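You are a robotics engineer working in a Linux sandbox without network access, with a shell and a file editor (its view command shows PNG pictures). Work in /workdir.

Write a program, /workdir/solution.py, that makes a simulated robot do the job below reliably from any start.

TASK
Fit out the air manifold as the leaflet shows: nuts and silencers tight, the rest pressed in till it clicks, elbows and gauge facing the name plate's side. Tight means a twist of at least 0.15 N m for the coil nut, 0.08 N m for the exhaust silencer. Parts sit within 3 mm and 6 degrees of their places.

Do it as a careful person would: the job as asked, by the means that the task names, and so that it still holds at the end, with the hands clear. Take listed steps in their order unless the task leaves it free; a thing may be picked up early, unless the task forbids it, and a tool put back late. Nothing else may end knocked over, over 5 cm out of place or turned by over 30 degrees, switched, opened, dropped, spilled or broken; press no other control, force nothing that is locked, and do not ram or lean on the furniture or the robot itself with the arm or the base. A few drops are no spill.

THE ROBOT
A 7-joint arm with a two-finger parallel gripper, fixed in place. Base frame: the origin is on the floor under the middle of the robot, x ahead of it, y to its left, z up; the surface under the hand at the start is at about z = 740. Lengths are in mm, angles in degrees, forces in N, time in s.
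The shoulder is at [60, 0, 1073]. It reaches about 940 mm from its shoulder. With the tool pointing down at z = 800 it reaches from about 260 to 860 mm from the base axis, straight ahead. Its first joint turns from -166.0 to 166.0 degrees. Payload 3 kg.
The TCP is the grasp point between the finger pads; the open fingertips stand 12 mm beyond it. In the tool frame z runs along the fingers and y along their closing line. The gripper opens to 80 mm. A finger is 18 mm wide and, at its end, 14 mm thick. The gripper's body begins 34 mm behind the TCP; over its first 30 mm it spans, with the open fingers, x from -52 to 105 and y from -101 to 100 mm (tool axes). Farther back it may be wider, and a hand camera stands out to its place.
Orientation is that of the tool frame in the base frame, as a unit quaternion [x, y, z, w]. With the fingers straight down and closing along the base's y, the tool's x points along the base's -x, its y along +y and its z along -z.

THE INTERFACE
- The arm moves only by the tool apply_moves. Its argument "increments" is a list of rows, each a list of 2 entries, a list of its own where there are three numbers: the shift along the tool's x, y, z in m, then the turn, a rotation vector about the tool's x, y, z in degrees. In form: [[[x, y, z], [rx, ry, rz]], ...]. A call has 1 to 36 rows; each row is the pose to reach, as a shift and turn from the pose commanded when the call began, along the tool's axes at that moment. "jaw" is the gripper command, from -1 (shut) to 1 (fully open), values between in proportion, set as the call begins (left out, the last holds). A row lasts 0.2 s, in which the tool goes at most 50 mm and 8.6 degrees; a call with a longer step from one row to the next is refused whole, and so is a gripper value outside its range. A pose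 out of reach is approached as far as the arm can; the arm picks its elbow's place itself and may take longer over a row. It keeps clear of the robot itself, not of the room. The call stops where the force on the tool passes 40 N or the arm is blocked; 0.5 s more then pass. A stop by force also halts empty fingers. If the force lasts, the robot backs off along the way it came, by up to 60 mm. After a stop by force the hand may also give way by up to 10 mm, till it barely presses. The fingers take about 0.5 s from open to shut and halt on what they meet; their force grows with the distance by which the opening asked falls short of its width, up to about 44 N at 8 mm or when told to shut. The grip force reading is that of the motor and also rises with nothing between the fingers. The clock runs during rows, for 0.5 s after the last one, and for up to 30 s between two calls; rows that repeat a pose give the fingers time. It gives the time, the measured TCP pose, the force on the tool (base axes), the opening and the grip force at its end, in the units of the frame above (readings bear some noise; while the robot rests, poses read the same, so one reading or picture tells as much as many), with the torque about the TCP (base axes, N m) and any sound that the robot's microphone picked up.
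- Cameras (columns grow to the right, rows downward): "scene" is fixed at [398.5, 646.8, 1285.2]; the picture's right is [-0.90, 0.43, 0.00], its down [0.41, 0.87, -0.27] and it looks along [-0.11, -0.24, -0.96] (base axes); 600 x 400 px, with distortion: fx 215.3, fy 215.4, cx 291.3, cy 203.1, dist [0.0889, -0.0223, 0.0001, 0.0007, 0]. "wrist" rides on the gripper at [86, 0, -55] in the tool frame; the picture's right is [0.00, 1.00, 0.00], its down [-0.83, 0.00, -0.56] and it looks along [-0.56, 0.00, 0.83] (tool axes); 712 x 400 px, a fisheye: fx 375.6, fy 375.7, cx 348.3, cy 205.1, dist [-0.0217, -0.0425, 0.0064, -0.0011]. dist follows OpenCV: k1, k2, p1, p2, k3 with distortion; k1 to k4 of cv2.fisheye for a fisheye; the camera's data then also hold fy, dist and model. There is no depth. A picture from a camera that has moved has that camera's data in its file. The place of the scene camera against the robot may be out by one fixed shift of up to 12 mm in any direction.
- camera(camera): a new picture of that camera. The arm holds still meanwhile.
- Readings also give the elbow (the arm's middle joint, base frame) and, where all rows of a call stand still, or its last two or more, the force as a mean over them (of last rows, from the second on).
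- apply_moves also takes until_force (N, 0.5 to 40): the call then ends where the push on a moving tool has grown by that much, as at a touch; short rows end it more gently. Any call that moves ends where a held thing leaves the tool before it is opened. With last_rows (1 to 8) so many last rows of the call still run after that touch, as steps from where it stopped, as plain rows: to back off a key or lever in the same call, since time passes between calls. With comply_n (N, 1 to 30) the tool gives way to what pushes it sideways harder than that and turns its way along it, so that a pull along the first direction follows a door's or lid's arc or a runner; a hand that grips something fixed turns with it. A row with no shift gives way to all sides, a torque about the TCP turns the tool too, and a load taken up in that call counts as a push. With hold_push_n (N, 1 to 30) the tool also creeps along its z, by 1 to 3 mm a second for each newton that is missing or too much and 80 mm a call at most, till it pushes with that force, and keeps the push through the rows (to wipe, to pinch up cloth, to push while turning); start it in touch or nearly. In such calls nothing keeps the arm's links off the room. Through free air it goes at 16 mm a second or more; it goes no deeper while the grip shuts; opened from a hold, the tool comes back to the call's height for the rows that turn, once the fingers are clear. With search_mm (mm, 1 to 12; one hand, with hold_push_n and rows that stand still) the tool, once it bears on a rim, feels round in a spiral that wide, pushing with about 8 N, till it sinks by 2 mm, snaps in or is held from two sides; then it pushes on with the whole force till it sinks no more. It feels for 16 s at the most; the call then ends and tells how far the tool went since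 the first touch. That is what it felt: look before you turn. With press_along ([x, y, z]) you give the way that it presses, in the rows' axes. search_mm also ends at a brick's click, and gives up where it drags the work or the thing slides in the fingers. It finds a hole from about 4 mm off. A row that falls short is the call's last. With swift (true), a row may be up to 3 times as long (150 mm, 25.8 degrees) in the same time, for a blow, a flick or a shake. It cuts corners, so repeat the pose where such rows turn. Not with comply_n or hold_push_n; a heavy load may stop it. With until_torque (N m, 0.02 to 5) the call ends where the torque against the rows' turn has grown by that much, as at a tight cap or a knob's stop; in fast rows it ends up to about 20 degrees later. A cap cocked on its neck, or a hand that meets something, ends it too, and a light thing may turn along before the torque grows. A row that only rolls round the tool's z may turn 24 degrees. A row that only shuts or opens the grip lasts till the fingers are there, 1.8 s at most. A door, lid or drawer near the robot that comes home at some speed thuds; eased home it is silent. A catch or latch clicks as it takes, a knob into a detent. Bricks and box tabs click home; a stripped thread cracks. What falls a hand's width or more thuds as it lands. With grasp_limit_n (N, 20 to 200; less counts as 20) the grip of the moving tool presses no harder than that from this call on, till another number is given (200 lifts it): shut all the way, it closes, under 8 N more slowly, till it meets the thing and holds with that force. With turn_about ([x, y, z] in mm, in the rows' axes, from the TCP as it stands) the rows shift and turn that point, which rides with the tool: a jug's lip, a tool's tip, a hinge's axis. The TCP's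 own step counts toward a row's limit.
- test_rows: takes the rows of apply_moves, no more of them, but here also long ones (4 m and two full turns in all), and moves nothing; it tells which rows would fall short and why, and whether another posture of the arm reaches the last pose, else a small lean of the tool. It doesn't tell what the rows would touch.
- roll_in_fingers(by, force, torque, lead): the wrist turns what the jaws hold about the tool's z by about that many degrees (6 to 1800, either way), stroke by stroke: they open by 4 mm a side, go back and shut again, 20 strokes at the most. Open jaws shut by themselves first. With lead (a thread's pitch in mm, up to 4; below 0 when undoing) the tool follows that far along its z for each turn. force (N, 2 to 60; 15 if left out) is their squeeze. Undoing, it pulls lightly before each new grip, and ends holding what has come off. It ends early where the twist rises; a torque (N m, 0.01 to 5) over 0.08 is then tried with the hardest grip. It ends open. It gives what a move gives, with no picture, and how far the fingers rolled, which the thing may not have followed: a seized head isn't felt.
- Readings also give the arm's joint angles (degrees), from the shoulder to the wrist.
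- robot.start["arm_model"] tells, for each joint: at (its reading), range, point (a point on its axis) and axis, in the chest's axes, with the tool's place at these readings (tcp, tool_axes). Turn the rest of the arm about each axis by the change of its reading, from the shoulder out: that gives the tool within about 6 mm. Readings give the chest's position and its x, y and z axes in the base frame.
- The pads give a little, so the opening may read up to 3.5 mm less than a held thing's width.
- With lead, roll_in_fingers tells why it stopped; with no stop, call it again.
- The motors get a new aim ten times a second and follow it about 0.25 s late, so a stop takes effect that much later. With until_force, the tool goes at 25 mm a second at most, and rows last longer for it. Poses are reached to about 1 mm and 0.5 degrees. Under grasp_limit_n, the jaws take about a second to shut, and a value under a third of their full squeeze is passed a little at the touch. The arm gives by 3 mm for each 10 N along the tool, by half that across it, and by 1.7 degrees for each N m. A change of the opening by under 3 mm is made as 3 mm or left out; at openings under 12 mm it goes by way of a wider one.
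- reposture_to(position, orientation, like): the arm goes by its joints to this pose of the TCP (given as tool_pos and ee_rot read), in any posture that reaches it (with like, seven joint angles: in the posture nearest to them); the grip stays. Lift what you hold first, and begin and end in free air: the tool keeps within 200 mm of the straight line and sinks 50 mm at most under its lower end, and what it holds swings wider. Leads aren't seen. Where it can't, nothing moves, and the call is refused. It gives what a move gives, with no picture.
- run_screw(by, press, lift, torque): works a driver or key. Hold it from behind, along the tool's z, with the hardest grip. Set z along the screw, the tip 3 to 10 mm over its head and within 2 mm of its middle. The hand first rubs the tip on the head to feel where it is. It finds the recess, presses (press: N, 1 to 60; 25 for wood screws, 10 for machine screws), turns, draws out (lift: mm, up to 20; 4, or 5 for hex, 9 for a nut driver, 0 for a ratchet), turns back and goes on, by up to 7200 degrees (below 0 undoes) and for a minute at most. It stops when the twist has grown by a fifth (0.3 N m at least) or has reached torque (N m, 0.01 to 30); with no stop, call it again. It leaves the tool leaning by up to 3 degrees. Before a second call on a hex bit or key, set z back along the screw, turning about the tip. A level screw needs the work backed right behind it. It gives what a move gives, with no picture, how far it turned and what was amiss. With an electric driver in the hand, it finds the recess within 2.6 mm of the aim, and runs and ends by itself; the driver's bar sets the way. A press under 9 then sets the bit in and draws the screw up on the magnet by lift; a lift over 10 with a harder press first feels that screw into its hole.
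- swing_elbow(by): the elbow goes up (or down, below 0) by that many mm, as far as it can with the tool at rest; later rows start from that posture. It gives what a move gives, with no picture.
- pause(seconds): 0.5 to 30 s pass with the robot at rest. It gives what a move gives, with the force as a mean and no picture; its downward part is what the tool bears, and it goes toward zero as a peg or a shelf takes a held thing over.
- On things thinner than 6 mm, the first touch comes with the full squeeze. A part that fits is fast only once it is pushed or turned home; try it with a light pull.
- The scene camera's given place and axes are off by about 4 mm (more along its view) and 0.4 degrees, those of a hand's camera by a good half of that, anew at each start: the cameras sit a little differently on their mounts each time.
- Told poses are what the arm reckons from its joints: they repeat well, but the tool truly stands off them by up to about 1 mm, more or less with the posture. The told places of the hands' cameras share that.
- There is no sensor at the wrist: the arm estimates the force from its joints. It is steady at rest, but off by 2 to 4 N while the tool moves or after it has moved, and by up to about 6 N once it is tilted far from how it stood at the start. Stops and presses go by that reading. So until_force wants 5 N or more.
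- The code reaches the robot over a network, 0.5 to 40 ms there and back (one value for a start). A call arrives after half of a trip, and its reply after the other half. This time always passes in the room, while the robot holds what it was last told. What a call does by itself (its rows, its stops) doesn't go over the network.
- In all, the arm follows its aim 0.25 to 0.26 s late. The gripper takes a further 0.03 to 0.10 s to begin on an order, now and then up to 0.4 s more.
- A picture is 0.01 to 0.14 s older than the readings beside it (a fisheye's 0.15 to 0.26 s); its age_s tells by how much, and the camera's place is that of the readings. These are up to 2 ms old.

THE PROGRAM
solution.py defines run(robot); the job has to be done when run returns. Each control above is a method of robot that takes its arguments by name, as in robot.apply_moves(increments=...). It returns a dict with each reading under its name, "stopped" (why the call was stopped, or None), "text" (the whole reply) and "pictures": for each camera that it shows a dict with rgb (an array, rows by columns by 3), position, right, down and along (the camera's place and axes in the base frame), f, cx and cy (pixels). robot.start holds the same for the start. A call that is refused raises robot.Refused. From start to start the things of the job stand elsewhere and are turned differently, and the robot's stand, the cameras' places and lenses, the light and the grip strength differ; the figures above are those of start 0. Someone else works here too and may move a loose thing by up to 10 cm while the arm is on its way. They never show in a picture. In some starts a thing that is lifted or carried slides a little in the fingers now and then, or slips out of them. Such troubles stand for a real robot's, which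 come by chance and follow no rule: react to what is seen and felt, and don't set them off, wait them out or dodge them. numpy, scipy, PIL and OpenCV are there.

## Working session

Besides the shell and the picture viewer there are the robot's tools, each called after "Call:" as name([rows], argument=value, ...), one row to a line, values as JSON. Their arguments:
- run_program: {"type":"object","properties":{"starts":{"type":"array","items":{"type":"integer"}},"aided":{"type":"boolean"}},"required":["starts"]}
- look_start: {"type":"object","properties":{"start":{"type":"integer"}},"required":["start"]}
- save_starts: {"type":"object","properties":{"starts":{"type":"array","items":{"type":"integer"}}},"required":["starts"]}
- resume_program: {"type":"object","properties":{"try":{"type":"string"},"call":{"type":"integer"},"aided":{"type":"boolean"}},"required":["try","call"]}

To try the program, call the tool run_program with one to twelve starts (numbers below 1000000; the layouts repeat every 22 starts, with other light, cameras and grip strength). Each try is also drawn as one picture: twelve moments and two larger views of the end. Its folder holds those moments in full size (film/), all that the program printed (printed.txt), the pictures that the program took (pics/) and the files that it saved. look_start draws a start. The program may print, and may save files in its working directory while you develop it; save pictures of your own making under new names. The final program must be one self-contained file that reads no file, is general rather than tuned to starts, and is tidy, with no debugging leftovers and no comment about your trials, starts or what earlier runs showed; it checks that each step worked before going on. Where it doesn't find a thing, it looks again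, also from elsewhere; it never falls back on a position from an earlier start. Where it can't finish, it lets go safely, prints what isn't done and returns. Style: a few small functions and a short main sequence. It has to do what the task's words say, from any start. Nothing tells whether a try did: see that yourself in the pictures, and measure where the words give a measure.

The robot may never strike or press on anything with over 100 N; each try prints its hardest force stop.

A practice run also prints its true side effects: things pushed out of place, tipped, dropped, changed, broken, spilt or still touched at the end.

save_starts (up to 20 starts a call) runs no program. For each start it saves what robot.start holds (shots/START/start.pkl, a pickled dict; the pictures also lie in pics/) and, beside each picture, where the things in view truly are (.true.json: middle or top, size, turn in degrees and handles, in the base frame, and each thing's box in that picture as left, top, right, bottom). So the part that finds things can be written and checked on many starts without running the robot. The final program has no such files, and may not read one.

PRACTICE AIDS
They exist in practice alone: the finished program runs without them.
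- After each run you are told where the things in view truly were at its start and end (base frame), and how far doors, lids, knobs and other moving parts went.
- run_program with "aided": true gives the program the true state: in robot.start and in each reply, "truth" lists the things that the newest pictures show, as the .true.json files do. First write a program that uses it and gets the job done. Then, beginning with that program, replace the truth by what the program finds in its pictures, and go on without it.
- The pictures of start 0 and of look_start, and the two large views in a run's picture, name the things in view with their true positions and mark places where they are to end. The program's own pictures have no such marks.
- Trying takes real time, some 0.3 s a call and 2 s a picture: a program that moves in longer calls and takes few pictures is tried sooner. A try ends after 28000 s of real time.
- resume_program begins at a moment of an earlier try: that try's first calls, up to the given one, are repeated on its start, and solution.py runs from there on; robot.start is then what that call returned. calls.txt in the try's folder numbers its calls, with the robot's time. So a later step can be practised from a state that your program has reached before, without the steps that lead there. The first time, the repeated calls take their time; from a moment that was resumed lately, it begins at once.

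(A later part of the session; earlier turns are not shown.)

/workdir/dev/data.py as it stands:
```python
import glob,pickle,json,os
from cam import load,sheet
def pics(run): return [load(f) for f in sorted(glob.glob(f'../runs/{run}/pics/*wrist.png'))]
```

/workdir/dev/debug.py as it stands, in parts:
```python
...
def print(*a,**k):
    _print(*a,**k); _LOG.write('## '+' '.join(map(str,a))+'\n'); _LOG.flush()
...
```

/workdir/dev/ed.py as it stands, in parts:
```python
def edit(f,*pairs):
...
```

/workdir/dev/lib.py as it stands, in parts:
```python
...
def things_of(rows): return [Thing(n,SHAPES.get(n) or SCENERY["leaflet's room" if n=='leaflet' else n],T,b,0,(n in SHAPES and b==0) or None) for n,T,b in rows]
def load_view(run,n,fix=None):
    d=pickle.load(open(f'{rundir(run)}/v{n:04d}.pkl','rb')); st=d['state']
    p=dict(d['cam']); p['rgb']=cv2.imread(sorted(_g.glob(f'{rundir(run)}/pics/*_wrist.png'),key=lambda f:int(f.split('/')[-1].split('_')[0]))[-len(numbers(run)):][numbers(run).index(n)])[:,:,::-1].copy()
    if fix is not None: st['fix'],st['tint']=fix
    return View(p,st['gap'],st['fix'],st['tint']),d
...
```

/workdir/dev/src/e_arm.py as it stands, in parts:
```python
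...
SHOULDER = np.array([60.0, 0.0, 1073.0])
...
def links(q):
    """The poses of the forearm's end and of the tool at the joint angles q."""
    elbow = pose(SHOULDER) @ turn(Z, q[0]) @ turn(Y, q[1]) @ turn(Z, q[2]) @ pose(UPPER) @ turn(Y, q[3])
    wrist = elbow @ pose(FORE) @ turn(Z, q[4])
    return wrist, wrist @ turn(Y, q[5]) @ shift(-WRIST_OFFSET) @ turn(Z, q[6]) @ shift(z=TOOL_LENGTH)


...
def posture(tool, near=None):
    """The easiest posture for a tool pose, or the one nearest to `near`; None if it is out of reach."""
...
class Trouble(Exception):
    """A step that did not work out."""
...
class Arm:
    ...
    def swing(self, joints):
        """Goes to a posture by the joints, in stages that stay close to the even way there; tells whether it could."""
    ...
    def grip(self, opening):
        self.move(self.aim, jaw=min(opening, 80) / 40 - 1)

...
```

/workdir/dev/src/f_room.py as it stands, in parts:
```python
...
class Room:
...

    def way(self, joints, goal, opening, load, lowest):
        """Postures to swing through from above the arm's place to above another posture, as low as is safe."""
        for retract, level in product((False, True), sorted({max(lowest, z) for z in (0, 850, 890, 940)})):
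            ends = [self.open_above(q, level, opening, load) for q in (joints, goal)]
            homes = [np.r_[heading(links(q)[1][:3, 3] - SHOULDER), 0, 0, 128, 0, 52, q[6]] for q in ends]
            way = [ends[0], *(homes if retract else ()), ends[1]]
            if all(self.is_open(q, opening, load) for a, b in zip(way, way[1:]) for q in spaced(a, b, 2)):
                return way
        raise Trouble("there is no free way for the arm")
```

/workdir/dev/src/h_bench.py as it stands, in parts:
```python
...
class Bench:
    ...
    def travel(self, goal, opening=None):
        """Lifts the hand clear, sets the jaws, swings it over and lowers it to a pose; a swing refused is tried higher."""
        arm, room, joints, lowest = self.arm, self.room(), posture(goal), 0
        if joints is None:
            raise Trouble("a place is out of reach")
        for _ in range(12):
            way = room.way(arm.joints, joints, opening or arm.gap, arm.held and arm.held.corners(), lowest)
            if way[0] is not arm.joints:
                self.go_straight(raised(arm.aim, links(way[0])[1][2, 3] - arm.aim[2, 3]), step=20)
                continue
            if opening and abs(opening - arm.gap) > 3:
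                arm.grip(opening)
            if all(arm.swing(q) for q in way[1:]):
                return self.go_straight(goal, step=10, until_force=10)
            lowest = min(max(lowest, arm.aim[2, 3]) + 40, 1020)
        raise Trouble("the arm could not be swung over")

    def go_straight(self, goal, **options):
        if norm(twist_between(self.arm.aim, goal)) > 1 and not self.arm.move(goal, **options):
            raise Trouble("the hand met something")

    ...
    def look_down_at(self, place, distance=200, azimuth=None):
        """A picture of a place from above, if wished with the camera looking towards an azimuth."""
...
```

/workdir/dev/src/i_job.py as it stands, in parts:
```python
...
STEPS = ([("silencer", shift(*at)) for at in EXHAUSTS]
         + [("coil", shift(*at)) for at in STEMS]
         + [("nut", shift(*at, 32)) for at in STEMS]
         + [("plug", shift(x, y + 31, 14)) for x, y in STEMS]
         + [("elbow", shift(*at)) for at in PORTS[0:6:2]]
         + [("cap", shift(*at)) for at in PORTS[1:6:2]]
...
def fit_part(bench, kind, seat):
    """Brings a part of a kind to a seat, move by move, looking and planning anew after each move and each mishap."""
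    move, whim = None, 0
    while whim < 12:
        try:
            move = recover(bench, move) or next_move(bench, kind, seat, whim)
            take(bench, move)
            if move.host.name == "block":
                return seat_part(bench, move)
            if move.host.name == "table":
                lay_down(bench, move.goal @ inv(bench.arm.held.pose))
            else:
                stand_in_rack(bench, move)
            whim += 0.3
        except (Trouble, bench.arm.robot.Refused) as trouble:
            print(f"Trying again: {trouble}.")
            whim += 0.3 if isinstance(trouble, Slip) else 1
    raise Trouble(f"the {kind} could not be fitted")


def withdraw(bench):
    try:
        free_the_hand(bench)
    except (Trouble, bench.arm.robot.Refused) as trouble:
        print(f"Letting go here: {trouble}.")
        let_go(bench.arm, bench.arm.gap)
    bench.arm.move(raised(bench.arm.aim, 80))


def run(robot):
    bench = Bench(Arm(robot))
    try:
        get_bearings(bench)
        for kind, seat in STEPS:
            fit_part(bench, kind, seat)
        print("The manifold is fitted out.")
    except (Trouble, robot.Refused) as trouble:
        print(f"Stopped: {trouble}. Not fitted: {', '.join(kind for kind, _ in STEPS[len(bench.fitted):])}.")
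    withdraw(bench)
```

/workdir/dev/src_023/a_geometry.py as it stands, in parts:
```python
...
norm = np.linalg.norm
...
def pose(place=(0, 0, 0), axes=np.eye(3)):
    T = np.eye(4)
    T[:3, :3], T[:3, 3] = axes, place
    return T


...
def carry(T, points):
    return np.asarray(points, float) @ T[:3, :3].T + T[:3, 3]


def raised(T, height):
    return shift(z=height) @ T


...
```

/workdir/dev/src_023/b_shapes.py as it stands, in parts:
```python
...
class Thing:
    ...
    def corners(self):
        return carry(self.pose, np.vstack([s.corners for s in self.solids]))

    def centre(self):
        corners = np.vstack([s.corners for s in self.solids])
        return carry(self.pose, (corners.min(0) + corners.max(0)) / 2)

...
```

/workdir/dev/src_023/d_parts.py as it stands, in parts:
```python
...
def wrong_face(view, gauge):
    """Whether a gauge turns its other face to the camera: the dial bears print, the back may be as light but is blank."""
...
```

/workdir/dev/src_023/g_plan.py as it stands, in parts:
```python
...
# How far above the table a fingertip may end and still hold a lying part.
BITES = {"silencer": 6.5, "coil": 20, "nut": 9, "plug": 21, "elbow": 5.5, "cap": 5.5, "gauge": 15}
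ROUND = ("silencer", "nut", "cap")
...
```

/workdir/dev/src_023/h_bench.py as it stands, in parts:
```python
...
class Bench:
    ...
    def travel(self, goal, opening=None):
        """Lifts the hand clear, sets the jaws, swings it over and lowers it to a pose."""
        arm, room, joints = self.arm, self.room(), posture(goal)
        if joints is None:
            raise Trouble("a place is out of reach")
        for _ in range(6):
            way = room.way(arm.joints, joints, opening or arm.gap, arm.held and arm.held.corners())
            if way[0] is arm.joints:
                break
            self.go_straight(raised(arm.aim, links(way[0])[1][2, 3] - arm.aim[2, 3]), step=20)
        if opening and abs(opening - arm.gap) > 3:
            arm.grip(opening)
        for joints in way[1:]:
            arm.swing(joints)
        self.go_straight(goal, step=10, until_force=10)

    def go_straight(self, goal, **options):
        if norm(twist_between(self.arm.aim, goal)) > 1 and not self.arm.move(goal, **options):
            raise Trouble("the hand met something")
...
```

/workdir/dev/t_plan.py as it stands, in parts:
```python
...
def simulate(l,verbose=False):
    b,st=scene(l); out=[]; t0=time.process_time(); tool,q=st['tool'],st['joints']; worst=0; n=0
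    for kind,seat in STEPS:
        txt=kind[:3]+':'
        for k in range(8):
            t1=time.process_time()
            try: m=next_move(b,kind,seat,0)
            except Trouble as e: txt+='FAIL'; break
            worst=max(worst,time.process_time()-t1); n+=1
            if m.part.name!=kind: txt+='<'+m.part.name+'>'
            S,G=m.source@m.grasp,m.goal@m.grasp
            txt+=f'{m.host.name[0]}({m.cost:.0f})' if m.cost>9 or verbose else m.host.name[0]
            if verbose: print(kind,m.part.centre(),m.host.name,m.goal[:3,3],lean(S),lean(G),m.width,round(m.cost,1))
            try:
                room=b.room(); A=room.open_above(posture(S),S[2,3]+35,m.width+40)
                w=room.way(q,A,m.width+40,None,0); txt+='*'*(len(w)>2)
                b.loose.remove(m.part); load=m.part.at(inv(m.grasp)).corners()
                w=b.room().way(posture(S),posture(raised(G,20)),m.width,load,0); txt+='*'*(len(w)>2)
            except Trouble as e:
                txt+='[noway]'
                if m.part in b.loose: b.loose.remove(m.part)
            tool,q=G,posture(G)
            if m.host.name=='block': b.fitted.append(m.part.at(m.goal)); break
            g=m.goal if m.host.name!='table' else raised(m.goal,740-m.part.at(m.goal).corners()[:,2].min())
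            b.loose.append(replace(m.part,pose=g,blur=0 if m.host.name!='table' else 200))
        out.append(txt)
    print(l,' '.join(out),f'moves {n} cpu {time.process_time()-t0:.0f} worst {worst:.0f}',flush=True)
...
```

```bash
cd /workdir && for p in "99:no room to grip" "100:not gripped" "101:does not lie" "103:does not lie"; do s=${p%%:*}; for n in $(grep -n "${p#*:}" runs/026_start$s/log.txt | cut -d: -f1); do echo "== $s"; sed -n "$((n-11)),$((n+9))p" runs/026_start$s/log.txt | sed 's/joints allow a turn[^|]*|\?//; s/stops so far.*//' | cut -c1-170; done; done
```

```text
== 99
120 t261.2 swing<<genexpr><travel [265.7, 609.4, 854.4] F[1.8, 0.2, 0.2] gap 79.9 q7 -34 
121 t262.2 _picture<look<look_down_at [266.1, 609.3, 854.5] F[1.8, 0.5, 0.5] gap 79.9 q7 -34 
## picture 122 look_down_at
## MOVE silencer [286.  574.1 748.4] -> rack [305.2 658.5 760. ] w 15 lean -50 43 cost 16.2 cpu 130
123 t267.6 move<grip<travel [266.1, 609.3, 854.4] F[1.8, 0.5, 0.4] gap 55.1 q7 -34  
124 t269.9 swing<<genexpr><travel [300.2, 576.7, 801.7] F[0.0, -0.1, -2.4] gap 55.1 q7 35 
125 t271.0 _picture<look<take [300.0, 576.5, 801.4] F[-0.1, 0.0, -2.4] gap 55.1 q7 35 
## picture 126 take
##   make_out cap [289.7 427.4 740.1] -> ('same', array([ 0.2,  1. , -0. ,  0. , -0. , -0.6]))
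##   make_out cap [118.3 613.9 740.1] -> ('same', array([ 0.1,  0.3, -0. , -0. , -0. , -0.7]))
##   make_out silencer [286.  574.1 740.1] -> ('same', array([ 0. ,  0.1, -0. , -0. ,  0. ,  0.4]))
## Trying again: there is no room to grip the silencer.
## MOVE silencer [286.  574.3 748.4] -> table [467.7 244.  749.2] w 15 lean 5 5 cost 6.6 cpu 136
127 t277.6 move<go_straight<travel [300.1, 576.3, 849.6] F[0.6, -0.5, -2.4] gap 55.1 q7 37  
128 t279.7 swing<<genexpr><travel [297.1, 575.8, 850.1] F[-0.1, 0.3, -0.5] gap 55.1 q7 63 
129 t282.3 move<go_straight<travel [297.6, 576.3, 800.3] F[-0.2, 0.3, -0.9] gap 55.1 q7 63  
130 t283.3 _picture<look<take [297.6, 576.2, 800.4] F[-0.2, 0.3, -0.8] gap 55.1 q7 63 
## picture 131 take
##   make_out elbow [340.4 549.  740.1] -> None
##   make_out silencer [286.  574.3 740.1] -> ('same', array([-0.2,  0.1, -0. , -0. ,  0. , -0.3]))
##   found elbow [296.1 487.2 747.1] [ 1.  0. -0.]
== 100
916 t2323.1 move<go_straight<travel [681.0, 117.6, 890.2] F[0.7, 0.5, -1.5] gap 18.9 q7 -55 
917 t2324.3 move<grip<travel [681.1, 117.5, 890.3] F[0.9, 0.5, -1.1] gap 64.8 q7 -55 
918 t2325.9 swing<<genexpr><travel [532.4, 218.4, 850.1] F[5.5, 0.1, -1.1] gap 64.8 q7 -40 
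919 t2327.8 move<go_straight<travel [532.9, 218.2, 815.9] F[3.8, 0.0, -0.6] gap 64.8 q7 -38 
920 t2328.9 _picture<look<take [532.8, 218.2, 816.1] F[3.7, -0.1, -1.0] gap 64.8 q7 -38 
## picture 921 take
##   make_out cap [533.9 217.6 740.1] -> ('same', array([-0.3, -0. , -0. ,  0. , -0. ,  0. ]))
922 t2330.8 move<take<take [533.0, 218.0, 814.8] F[4.8, 0.1, -0.6] gap 34.7 q7 -38 
923 t2333.8 move<take<take [532.4, 218.5, 760.6] F[3.5, -0.2, -1.6] gap 34.7 q7 -34 
924 t2334.7 move<grip<take [532.5, 220.0, 763.0] F[1.8, 2.3, 4.1] gap 0.0 q7 -35 
925 t2336.0 move<grip<take [532.4, 220.0, 763.2] F[1.8, 0.0, -3.4] gap 35.0 q7 -35 
## Trying again: the cap was not gripped as meant.
926 t2355.0 move<go_straight<travel [532.0, 218.3, 847.2] F[1.7, 1.1, -3.0] gap 35.0 q7 -40 
927 t2356.0 move<grip<travel [532.0, 218.3, 847.5] F[1.8, 1.4, -2.3] gap 79.5 q7 -40 
928 t2357.8 swing<<genexpr><travel [571.1, 231.3, 852.3] F[4.6, 1.2, 0.4] gap 79.5 q7 2 
929 t2358.8 _picture<look<look_down_at [571.2, 231.5, 852.7] F[3.5, 1.3, -0.3] gap 79.5 q7 2 
## picture 930 look_down_at
##   make_out cap [533.6 217.6 740.1] -> ('cap', array([535.8, 206.5, 747.1]), array([-1., -0., -0.]))
## MOVE cap [535.8 206.5 747.1] -> table [434.6 264.9 747.1] w 14 lean -45 -45 cost 7.8 cpu 273
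931 t2369.5 move<grip<travel [571.2, 231.4, 852.7] F[3.5, 1.4, -0.2] gap 53.4 q7 2 
932 t2371.3 swing<<genexpr><travel [537.5, 197.7, 850.0] F[5.2, -0.2, -2.5] gap 53.4 q7 -34 
== 101
705 t1946.4 move<grip<travel [216.5, 673.1, 822.6] F[0.3, 2.2, -3.1] gap 80.1 q7 -46 
706 t1947.9 swing<<genexpr><travel [189.7, 687.0, 870.7] F[1.0, 1.6, -1.2] gap 80.1 q7 -57 
707 t1948.9 _picture<look<look_down_at [189.9, 687.0, 870.6] F[1.1, 1.5, -1.2] gap 80.1 q7 -57 
## picture 708 look_down_at
##   found elbow [250.5 422.8 747. ] [ 1.  0. -0.]
## MOVE elbow [227.9 672.9 764.8] -> block [451.1 520.9 773.9] w 14 lean 0 0 cost 4.6 cpu 171
709 t1952.7 move<grip<travel [189.9, 687.0, 870.6] F[1.1, 1.5, -1.2] gap 54.1 q7 -57 
710 t1954.4 swing<<genexpr><travel [227.8, 668.0, 824.6] F[-0.9, 0.1, 0.5] gap 54.1 q7 -12 
711 t1955.4 _picture<look<take [227.8, 668.0, 824.6] F[-0.9, 0.1, 0.5] gap 54.1 q7 -12 
## picture 712 take
##   make_out elbow [227.9 672.9 759.7] -> None
## Trying again: the elbow does not lie as it did.
## MOVE elbow [227.3 673.1 764.7] -> block [451.1 520.9 773.9] w 14 lean 0 0 cost 1.7 cpu 172
713 t1959.6 swing<<genexpr><travel [227.8, 667.2, 823.2] F[-1.0, -0.5, 0.3] gap 54.1 q7 -99 
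714 t1962.3 swing<<genexpr><travel [227.5, 667.7, 824.5] F[0.0, 0.2, -2.1] gap 54.1 q7 -185 
715 t1963.3 _picture<look<take [227.4, 667.8, 824.7] F[0.0, 0.2, -2.2] gap 54.1 q7 -185 
## picture 716 take
##   make_out elbow [227.3 673.1 759.7] -> ('same', array([ 0.2,  0.5,  0.2, -0. , -0.1, -0.3]))
717 t1965.3 move<take<take [227.2, 668.7, 824.9] F[-0.9, -0.4, -1.5] gap 23.9 q7 -185 
718 t1967.6 move<take<take [227.3, 668.3, 779.7] F[0.0, 1.0, -0.3] gap 23.9 q7 -184 
719 t1968.5 move<grip<take [227.3, 668.3, 779.7] F[-0.1, 1.0, -0.4] gap 13.0 q7 -184 
== 103
593 t1746.1 swing<<genexpr><travel [362.4, 316.5, 859.3] F[0.4, 0.3, -0.7] gap 80.0 q7 3 
594 t1747.1 _picture<look<look_down_at [362.4, 317.0, 859.2] F[0.4, 0.1, -0.8] gap 80.0 q7 3 
## picture 595 look_down_at
## MOVE plug [332.3 290.2 753.1] -> plug rack [726.4 242.5 756.2] w 31 lean 30 -60 cost 12.2 cpu 169
596 t1751.7 move<grip<travel [362.4, 317.0, 859.2] F[0.4, 0.1, -0.8] gap 71.0 q7 3 
597 t1754.6 swing<<genexpr><travel [351.0, 304.7, 828.4] F[0.9, -0.2, 0.4] gap 71.0 q7 -90 
598 t1757.5 swing<<genexpr><travel [334.5, 296.5, 802.3] F[-0.4, -0.8, -0.2] gap 71.0 q7 -184 
599 t1758.5 _picture<look<take [334.5, 296.5, 802.5] F[-0.6, -0.9, 0.0] gap 71.0 q7 -184 
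## picture 600 take
##   make_out plug [332.3 290.2 740.1] -> None
##   found plug [392.9 281.  753.1] [-1. -0.  0.]
## Trying again: the plug does not lie as it did.
## MOVE plug [392.9 281.  753.1] -> plug rack [726.4 242.5 756.2] w 31 lean 30 -60 cost 12.7 cpu 174
601 t1765.4 swing<<genexpr><travel [343.3, 361.5, 807.3] F[0.5, 0.2, -0.3] gap 71.0 q7 -165 
602 t1767.7 swing<<genexpr><travel [389.5, 274.4, 801.7] F[-1.6, 0.4, 0.9] gap 71.0 q7 -146 
603 t1768.7 _picture<look<take [389.6, 274.6, 801.6] F[-2.1, 0.1, 1.0] gap 71.0 q7 -146 
## picture 604 take
##   make_out elbow [381.2 447.3 740. ] -> ('same', array([-0.5, -0.1, -0. ,  0. ,  0. ,  0.4]))
##   make_out plug [392.9 281.  740.1] -> ('plug', array([390. , 274. , 753.1]), array([1., 0., 0.]))
## Trying again: the plug does not lie as it did.
## MOVE plug [390.  274.  753.1] -> plug rack [638.7 330.1 756.2] w 31 lean 30 -60 cost 12.1 cpu 178
== 103
## picture 600 take
##   make_out plug [332.3 290.2 740.1] -> None
##   found plug [392.9 281.  753.1] [-1. -0.  0.]
## Trying again: the plug does not lie as it did.
## MOVE plug [392.9 281.  753.1] -> plug rack [726.4 242.5 756.2] w 31 lean 30 -60 cost 12.7 cpu 174
601 t1765.4 swing<<genexpr><travel [343.3, 361.5, 807.3] F[0.5, 0.2, -0.3] gap 71.0 q7 -165 
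602 t1767.7 swing<<genexpr><travel [389.5, 274.4, 801.7] F[-1.6, 0.4, 0.9] gap 71.0 q7 -146 
603 t1768.7 _picture<look<take [389.6, 274.6, 801.6] F[-2.1, 0.1, 1.0] gap 71.0 q7 -146 
## picture 604 take
##   make_out elbow [381.2 447.3 740. ] -> ('same', array([-0.5, -0.1, -0. ,  0. ,  0. ,  0.4]))
##   make_out plug [392.9 281.  740.1] -> ('plug', array([390. , 274. , 753.1]), array([1., 0., 0.]))
## Trying again: the plug does not lie as it did.
## MOVE plug [390.  274.  753.1] -> plug rack [638.7 330.1 756.2] w 31 lean 30 -60 cost 12.1 cpu 178
605 t1774.5 move<go_straight<travel [389.3, 274.7, 849.6] F[0.0, 0.5, 1.5] gap 71.0 q7 -130 
606 t1776.9 swing<<genexpr><travel [367.1, 355.7, 830.0] F[0.2, -0.1, 0.4] gap 71.0 q7 -160 
607 t1779.1 swing<<genexpr><travel [391.7, 280.9, 801.9] F[-0.2, -0.3, 0.0] gap 71.0 q7 -190 
608 t1780.1 _picture<look<take [391.6, 281.1, 802.2] F[-0.2, -0.4, 0.1] gap 71.0 q7 -190 
## picture 609 take
##   make_out plug [390.  274.  740.1] -> ('same', array([ 0.6,  0.1,  0. , -0. ,  0. , -0.2]))
610 t1782.1 move<take<take [391.6, 281.0, 802.1] F[-0.3, -0.4, 0.2] gap 41.0 q7 -190 
611 t1784.4 move<take<take [392.0, 281.0, 756.9] F[-1.6, -2.7, 0.8] gap 41.0 q7 -187 
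```

```bash
cd /workdir && n=$(grep -n "does not lie" runs/026_start101/log.txt | cut -d: -f1); sed -n "$((n-48)),$((n-8))p" runs/026_start101/log.txt | sed 's/joints allow a turn[^|]*|\?//; s/stops so far.*//' | cut -c1-170; cd dev; cat t_show.py; cat t_crop.py
```

```text
##   fit sight plug tool axes [-0.6  0.9  1.4] [ 0.1 -0.4  0.1] agree 0.31
##   fit sight plug tool axes [-0.7  0.8 -0.4] [0.3 1.1 0.1] agree 0.28
##   fit sight block tool axes [-0.3  0.4 -0.2] [ 0.  -0.  -0.1] agree 0.52
678 t1894.2 move<insert<seat_part [603.2, 468.3, 822.2] F[-0.2, -0.2, -0.4] gap 25.2 q7 -4 
679 t1895.8 move<insert<seat_part [603.9, 469.4, 817.1] F[-0.3, -0.3, -0.2] gap 25.2 q7 -4  stopped in row 5: the force on the tool changed by as much as was asked; the c
680 t1902.3 push<press_home<seat_part [603.7, 468.8, 813.4] F[-6.0, -4.0, 12.6] gap 25.2 q7 -4 
681 t1904.4 push<press_home<seat_part [603.3, 468.6, 809.8] F[-9.6, -6.2, 17.1] gap 25.2 q7 -4  heard: snap
682 t1906.2 move<grip<let_go [603.2, 468.5, 809.7] F[-2.2, -0.1, -1.0] gap 31.2 q7 -4 
683 t1907.7 move<let_go<seat_part [603.0, 469.1, 844.3] F[-0.9, 0.3, -3.0] gap 31.2 q7 -4 
684 t1908.7 _picture<look<seat_part [603.2, 469.2, 844.5] F[-1.0, 0.0, -2.9] gap 31.2 q7 -4 
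## picture 685 seat_part
##   fit seat_part plug tool axes [-0.  -0.3 -0.6] [-0.1  0.4  0.1] agree 0.55
##   presence seat_part plug [0.59, 0.75]
## MOVE elbow [391.8 352.7 747. ] -> rack [227.4 665.1 759.3] w 30 lean 30 -60 cost 10.8 cpu 165
686 t1915.1 move<go_straight<travel [603.3, 469.1, 889.1] F[1.6, 0.5, -0.8] gap 31.2 q7 -4 
687 t1916.3 move<grip<travel [603.4, 469.2, 889.5] F[1.8, 0.2, -0.3] gap 70.2 q7 -4 
688 t1920.0 swing<<genexpr><travel [400.2, 343.6, 850.1] F[-1.1, 1.2, -2.5] gap 70.2 q7 -134 
689 t1922.4 move<go_straight<travel [399.8, 343.6, 801.9] F[1.0, 0.4, -0.6] gap 70.2 q7 -139 
690 t1923.5 _picture<look<take [399.7, 343.5, 801.9] F[1.0, 0.4, -0.6] gap 70.2 q7 -139 
## picture 691 take
##   make_out elbow [250.3 422.9 740. ] -> None
##   make_out elbow [391.8 352.7 740. ] -> ('same', array([-0.1, -1.3, -0. , -0. ,  0. , -1.2]))
692 t1927.1 move<take<take [399.9, 341.5, 801.8] F[1.7, 1.4, -1.9] gap 40.3 q7 -139 
693 t1929.6 move<take<take [400.0, 341.9, 756.9] F[-0.8, -1.2, -1.1] gap 40.3 q7 -144 
694 t1930.5 move<grip<take [400.0, 341.9, 756.9] F[-0.8, -1.1, -1.0] gap 28.9 q7 -144 
695 t1932.1 move<go_straight<travel [399.8, 341.6, 849.8] F[0.6, -0.6, -2.6] gap 28.9 q7 -133 
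696 t1934.4 swing<<genexpr><travel [319.7, 479.9, 814.5] F[0.0, 1.3, -1.2] gap 28.9 q7 -89 
697 t1936.4 swing<<genexpr><travel [216.7, 673.4, 850.2] F[-0.7, 3.0, -4.2] gap 28.9 q7 -48 
698 t1938.9 move<go_straight<travel [217.3, 673.1, 800.4] F[0.8, 2.1, -1.6] gap 28.9 q7 -45 
699 t1939.9 _picture<look<sight [217.3, 673.1, 800.5] F[1.0, 2.2, -1.5] gap 28.9 q7 -45 
## picture 700 sight
##   fit sight elbow tool axes [0.1 0.3 0.5] [-0.  -0.   0.1] agree 0.55
##   fit sight rack tool axes [ 0.3  0.  -0.4] [-0.  0. -0.] agree 0.73
701 t1940.8 move<insert<stand_in_rack [217.3, 673.3, 796.7] F[0.1, 1.8, -1.8] gap 28.9 q7 -45 
702 t1942.8 move<insert<stand_in_rack [217.0, 673.3, 777.8] F[0.2, 3.1, 1.2] gap 28.9 q7 -44 
703 t1943.7 move<grip<let_go [216.8, 673.2, 777.7] F[0.3, 2.8, -0.4] gap 34.8 q7 -44 
704 t1945.2 move<let_go<stand_in_rack [216.5, 672.9, 822.4] F[0.3, 2.0, -2.9] gap 34.8 q7 -46 
705 t1946.4 move<grip<travel [216.5, 673.1, 822.6] F[0.3, 2.2, -3.1] gap 80.1 q7 -46 
706 t1947.9 swing<<genexpr><travel [189.7, 687.0, 870.7] F[1.0, 1.6, -1.2] gap 80.1 q7 -57 
707 t1948.9 _picture<look<look_down_at [189.9, 687.0, 870.6] F[1.1, 1.5, -1.2] gap 80.1 q7 -57 
## picture 708 look_down_at
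from lib import *
def show(run,ns,k=1,cols=2,after=True):
    ims=[]; N=numbers(run)
    for n in ns:
        v,d=load_view(run,n); st=d['state']
        th=things_of(st['fitted'])+things_of(st['loose'])+[t.at(v.tool@t.pose) for t in things_of(st['held'])]
        ims.append(label(overlay(v,th,things_of(st['scenery'])+th,k),f"{n} {d['who']}"))
    sheet(ims,cols,'/tmp/a.png')
if __name__=='__main__': show(sys.argv[1],list(map(int,sys.argv[2:])))
# t_crop.py RUN:n[:x,y,z] ... : crops round the loose part nearest to the tool (or a place), plain and with the outline as then known
from lib import *
ims=[]
for a in sys.argv[1:]:
    run,n,*at=a.split(':'); v,d=load_view(run,int(n)); st=d['state']
    L=things_of(st['loose']); c=np.array(eval(at[0]),float) if at else min(L,key=lambda p:norm((p.centre()-v.tool[:3,3])[:2])).centre()
    p=v.project(c); s=150/(375*36/norm(c-v.eye))
    im=cv2.warpAffine(np.uint8(255*(v.rgb/255)**.7),np.array([[s,0,150-s*p[0]],[0,s,150-s*p[1]]]),(300,300),flags=cv2.INTER_CUBIC)
    th=L+things_of(st['fitted'])+[t.at(v.tool@t.pose) for t in things_of(st['held'])]
    for t in th:
        for q in (v.project(outline(v,t,[o for o in th+things_of(st['scenery']) if o is not t])[0])-p)*s+150: cv2.circle(im,(int(round(q[0])),int(round(q[1]))),0,(0,255,0),-1)
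    ims.append(label(im,a[:20]))
sheet(ims,5,'/tmp/a.png')
```

```bash
cd /workdir/dev && python3 - <<'E'
from lib import *
for n in (708,712,716):
    v,d=load_view('026_start101',n); print(n,[(t.name,t.centre(),t.blur) for t in things_of(d['state']['loose']) if t.name=='elbow'])
E
python3 t_show.py 026_start101 691 708 712 716
```

```text
708 [('elbow', array([117.5, 752.2, 747.1]), np.float64(210.38790269559502)), ('elbow', array([227.3, 673.1, 764.7]), 0), ('elbow', array([227.3, 673.1, 764.7]), 0)]
712 [('elbow', array([117.5, 752.2, 747.1]), np.float64(210.38790269559502)), ('elbow', array([227.3, 673.1, 764.7]), 0), ('elbow', array([227.9, 672.9, 764.8]), 0), ('elbow', array([250.5, 422.8, 747. ]), np.float64(350.73578947638714))]
716 [('elbow', array([117.5, 752.2, 747.1]), np.float64(210.38790269559502)), ('elbow', array([227.3, 673.1, 764.7]), 0), ('elbow', array([250.5, 422.8, 747. ]), np.float64(350.73578947638714))]
```

View /tmp/a.png

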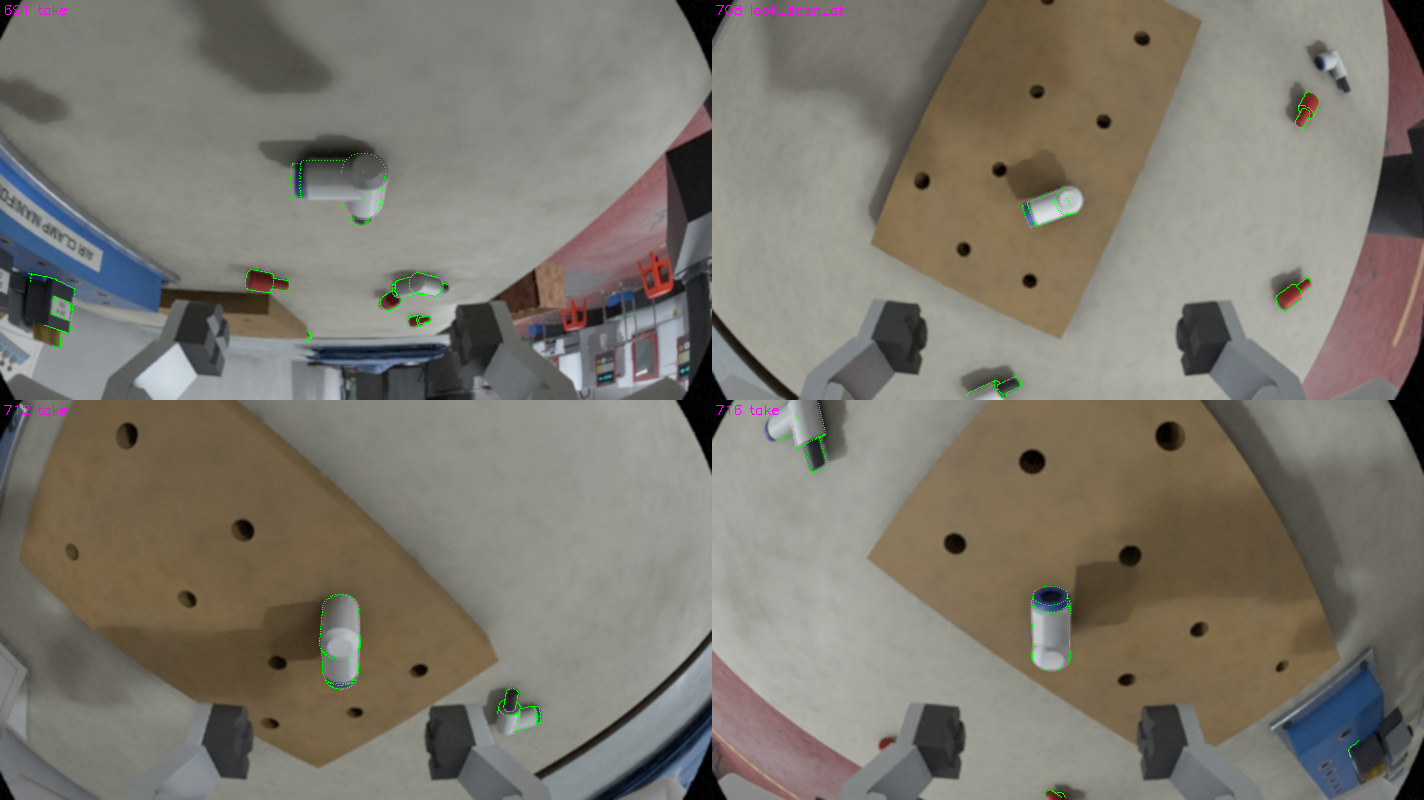

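```bash
cd /workdir && cat > dev/t_end.py <<'E'
# t_end.py RUN : the last film frame and the last wrist picture of each start, side by side
import sys,glob,cv2,numpy as np
ims=[]
for r in sorted(glob.glob(f'/workdir/runs/{sys.argv[1]}_*'),key=lambda r:int(r.split('start')[1])):
    f=cv2.imread(r+'/film.png')[600:]; cv2.putText(f,r.split('/')[-1],(30,25),0,.7,(0,255,0),2); ims.append(cv2.resize(f,(960,300),interpolation=cv2.INTER_AREA))
if len(ims)%2: ims.append(ims[0]*0)
cv2.imwrite('/tmp/a.png',np.vstack([np.hstack(ims[i:i+2]) for i in range(0,len(ims),2)]))
E
python3 dev/t_end.py 026
```

```text
(no output)
```

View /tmp/a.png

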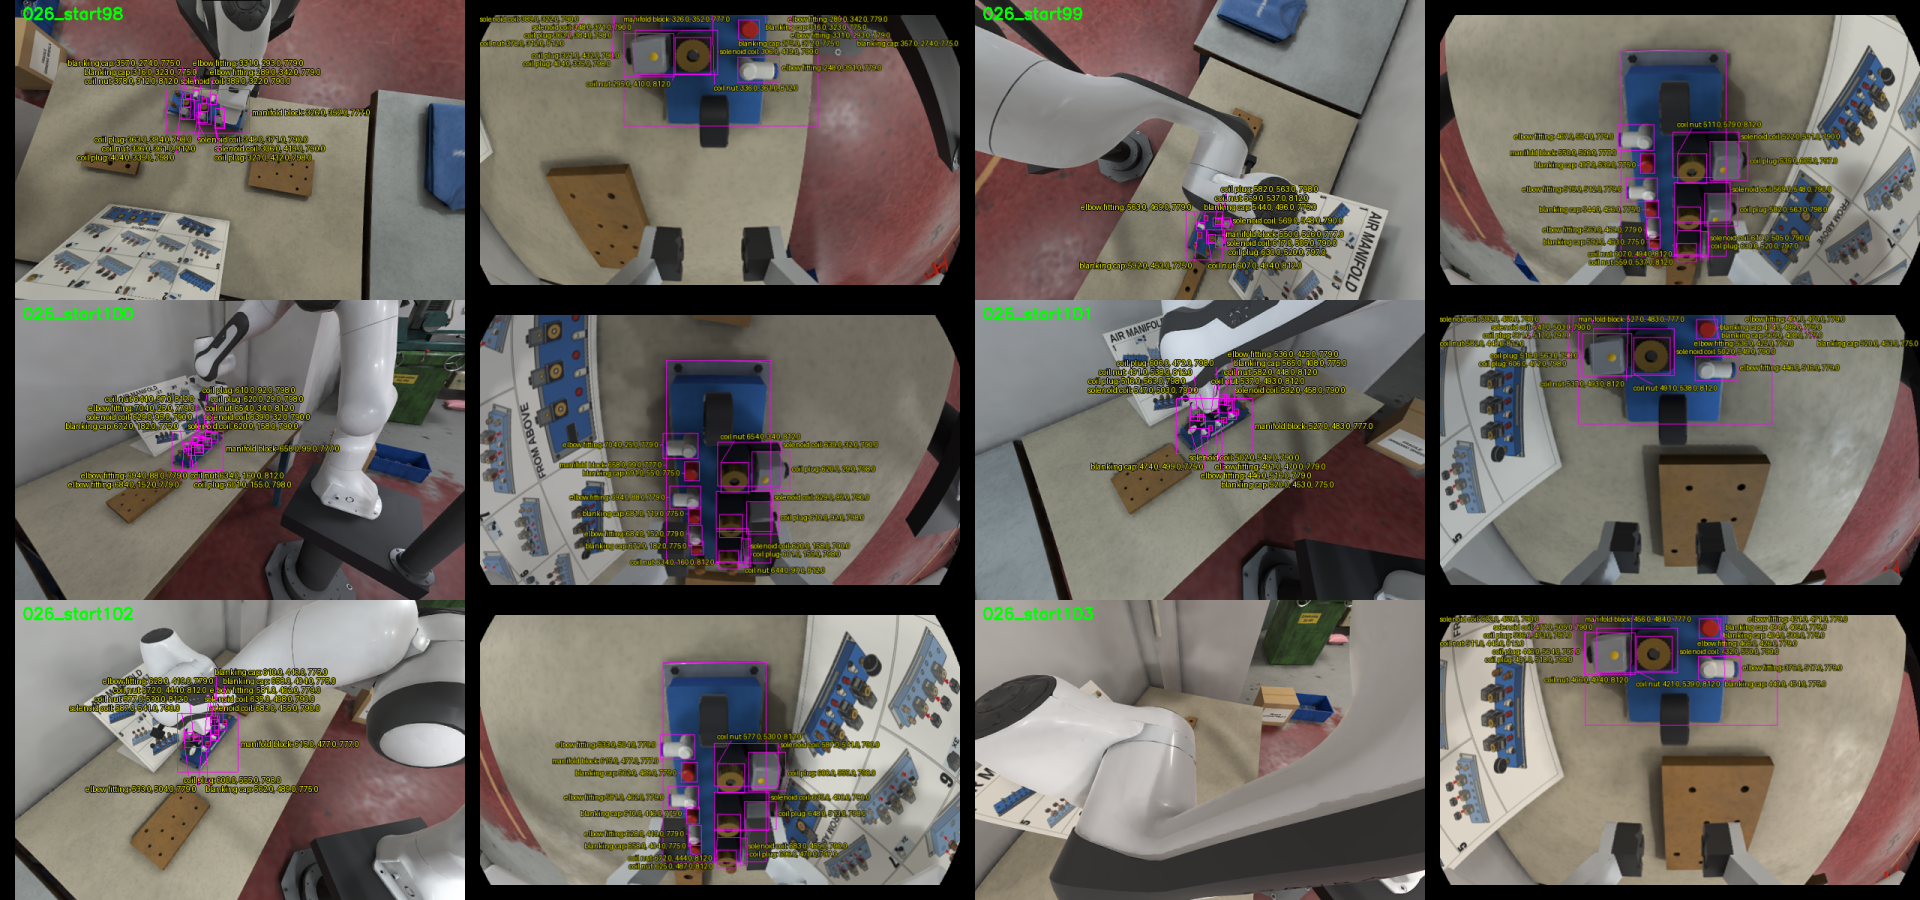

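```bash
cd /workdir/dev && python3 - <<'E'
from ed import edit
edit('f_room.py',
(('    def way(self','            ends = '),'''    def way(self, joints, goal, opening, load, wary):
        """Postures to swing through from above the arm's place to above another posture, as low as is safe.

        A wary way leads high and past a drawn-in posture."""
        for retract, level in product((True,), (890, 940)) if wary else product((False, True), (0, 850, 890, 940)):
'''),
("0, 0, 128, 0, 52, q[6]]","-12, 0, 141, 0, 51, q[6]]"))
edit('h_bench.py',
(('''        """Lifts the hand clear, sets the jaws''','''    def go_straight'''),
'''        """Lifts the hand clear, sets the jaws, swings it over and lowers it to a pose."""
        arm, room, joints, wary = self.arm, self.room(), posture(goal), False
        if joints is None:
            raise Trouble("a place is out of reach")
        for _ in range(8):
            way = room.way(arm.joints, joints, opening or arm.gap, arm.held and arm.held.corners(), wary)
            if way[0] is not arm.joints:
                self.go_straight(raised(arm.aim, links(way[0])[1][2, 3] - arm.aim[2, 3]), step=20)
                continue
            if opening and abs(opening - arm.gap) > 3:
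                arm.grip(opening)
            if all(arm.swing(q) for q in way[1:]):
                return self.go_straight(goal, step=10, until_force=10)
            wary = True
        raise Trouble("the arm could not be swung over")

'''))
edit('g_plan.py',('"nut": 9, "plug": 21','"nut": 7.5, "plug": 21'))
edit('i_job.py',
("            whim += 0.3\n        except","            move, whim = None, whim + 0.3\n        except"),
('''def withdraw(bench):''','''def check_dial(bench):
    """Looks at that face of the fitted gauge which is nearer to the robot."""
    gauge = bench.fitted[-1]
    place = min(carry(gauge.pose, [(60, -120, 0), (60, 120, 0)]), key=lambda place: norm(place - SHOULDER))
    if wrong_face(bench.look_down_at(place, 190), gauge):
        raise Trouble("the gauge does not face the name plate's side")


def withdraw(bench):'''),
('''        print("The manifold is fitted out.")
    except (Trouble, robot.Refused) as trouble:
        print(f"Stopped: {trouble}. Not fitted: {', '.join(kind for kind, _ in STEPS[len(bench.fitted):])}.")
''','''        check_dial(bench)
        print("The manifold is fitted out.")
    except (Trouble, robot.Refused) as trouble:
        left = ", ".join(kind for kind, _ in STEPS[len(bench.fitted):])
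        print(f"Stopped: {trouble}. Still to be fitted: {left or 'nothing'}.")
'''))
E
sed -i 's/if abs(np.subtract(r\[.joint angles.\],k\[.like.\])).max()>8:/if abs(np.subtract(r["joint angles"],k["like"])).max()>8 and abs(k["like"][1])>4:/' debug.py
python3 - <<'E'
from lib import *
print(links([0,0,0,128,0,52,0])[1][:3], links([0,-12,0,141,0,51,0])[1][:3])
E
sed -i 's/m.width+40,None,0)/m.width+40,None,False)/' t_plan.py; OMP_NUM_THREADS=1 python3 t_plan.py 11 20 & OMP_NUM_THREADS=1 python3 t_plan.py 15 6; wait; sh mk.sh
```

```text
[[  -1.     0.     0.   583.9]
 [   0.     1.     0.     0. ]
 [  -0.     0.    -1.  1010.6]] [[  -1.     0.    -0.   513.3]
 [   0.     1.     0.     0. ]
 [   0.     0.    -1.  1014.7]]
11 sil:<nut>t<elbow>ttrb sil:trb coi:b coi:b coi:b nut:b nut:b nut:b plu:p(12)b plu:p(13)b plu:t(13)p(12)b elb:r(12)b elb:r(11)b elb:t(11)r(11)b cap:rb cap:rb cap:r(9)b gau:t(12)r(9)b moves 37 cpu 99 worst 21
15 sil:<cap>trb sil:trb coi:b coi:b coi:b nut:b nut:b nut:t(11)b plu:p(11)b plu:p(12)b plu:t(9)p(11)b elb:r(11)b elb:tr(12)b elb:tr(11)b cap:rb cap:rb cap:trb gau:r(9)b moves 37 cpu 132 worst 26
20 sil:rb sil:trb coi:b coi:b coi:b nut:b nut:b nut:tb plu:p(11)b plu:p(12)b plu:p(12)b elb:r(11)b elb:r(13)b elb:t(11)r(11)b cap:rb cap:rb cap:trb gau:r(9)b moves 34 cpu 83 worst 12
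6 sil:trb sil:trb coi:b coi:b coi:b nut:b nut:b nut:t*b plu:p(14)b plu:p(17)b plu:p(16)b elb:r(20)b elb:tr(12)b elb:tr(13)b cap:r(10)b cap:r(10)b cap:tr(9)b gau:rb moves 36 cpu 94 worst 16
```

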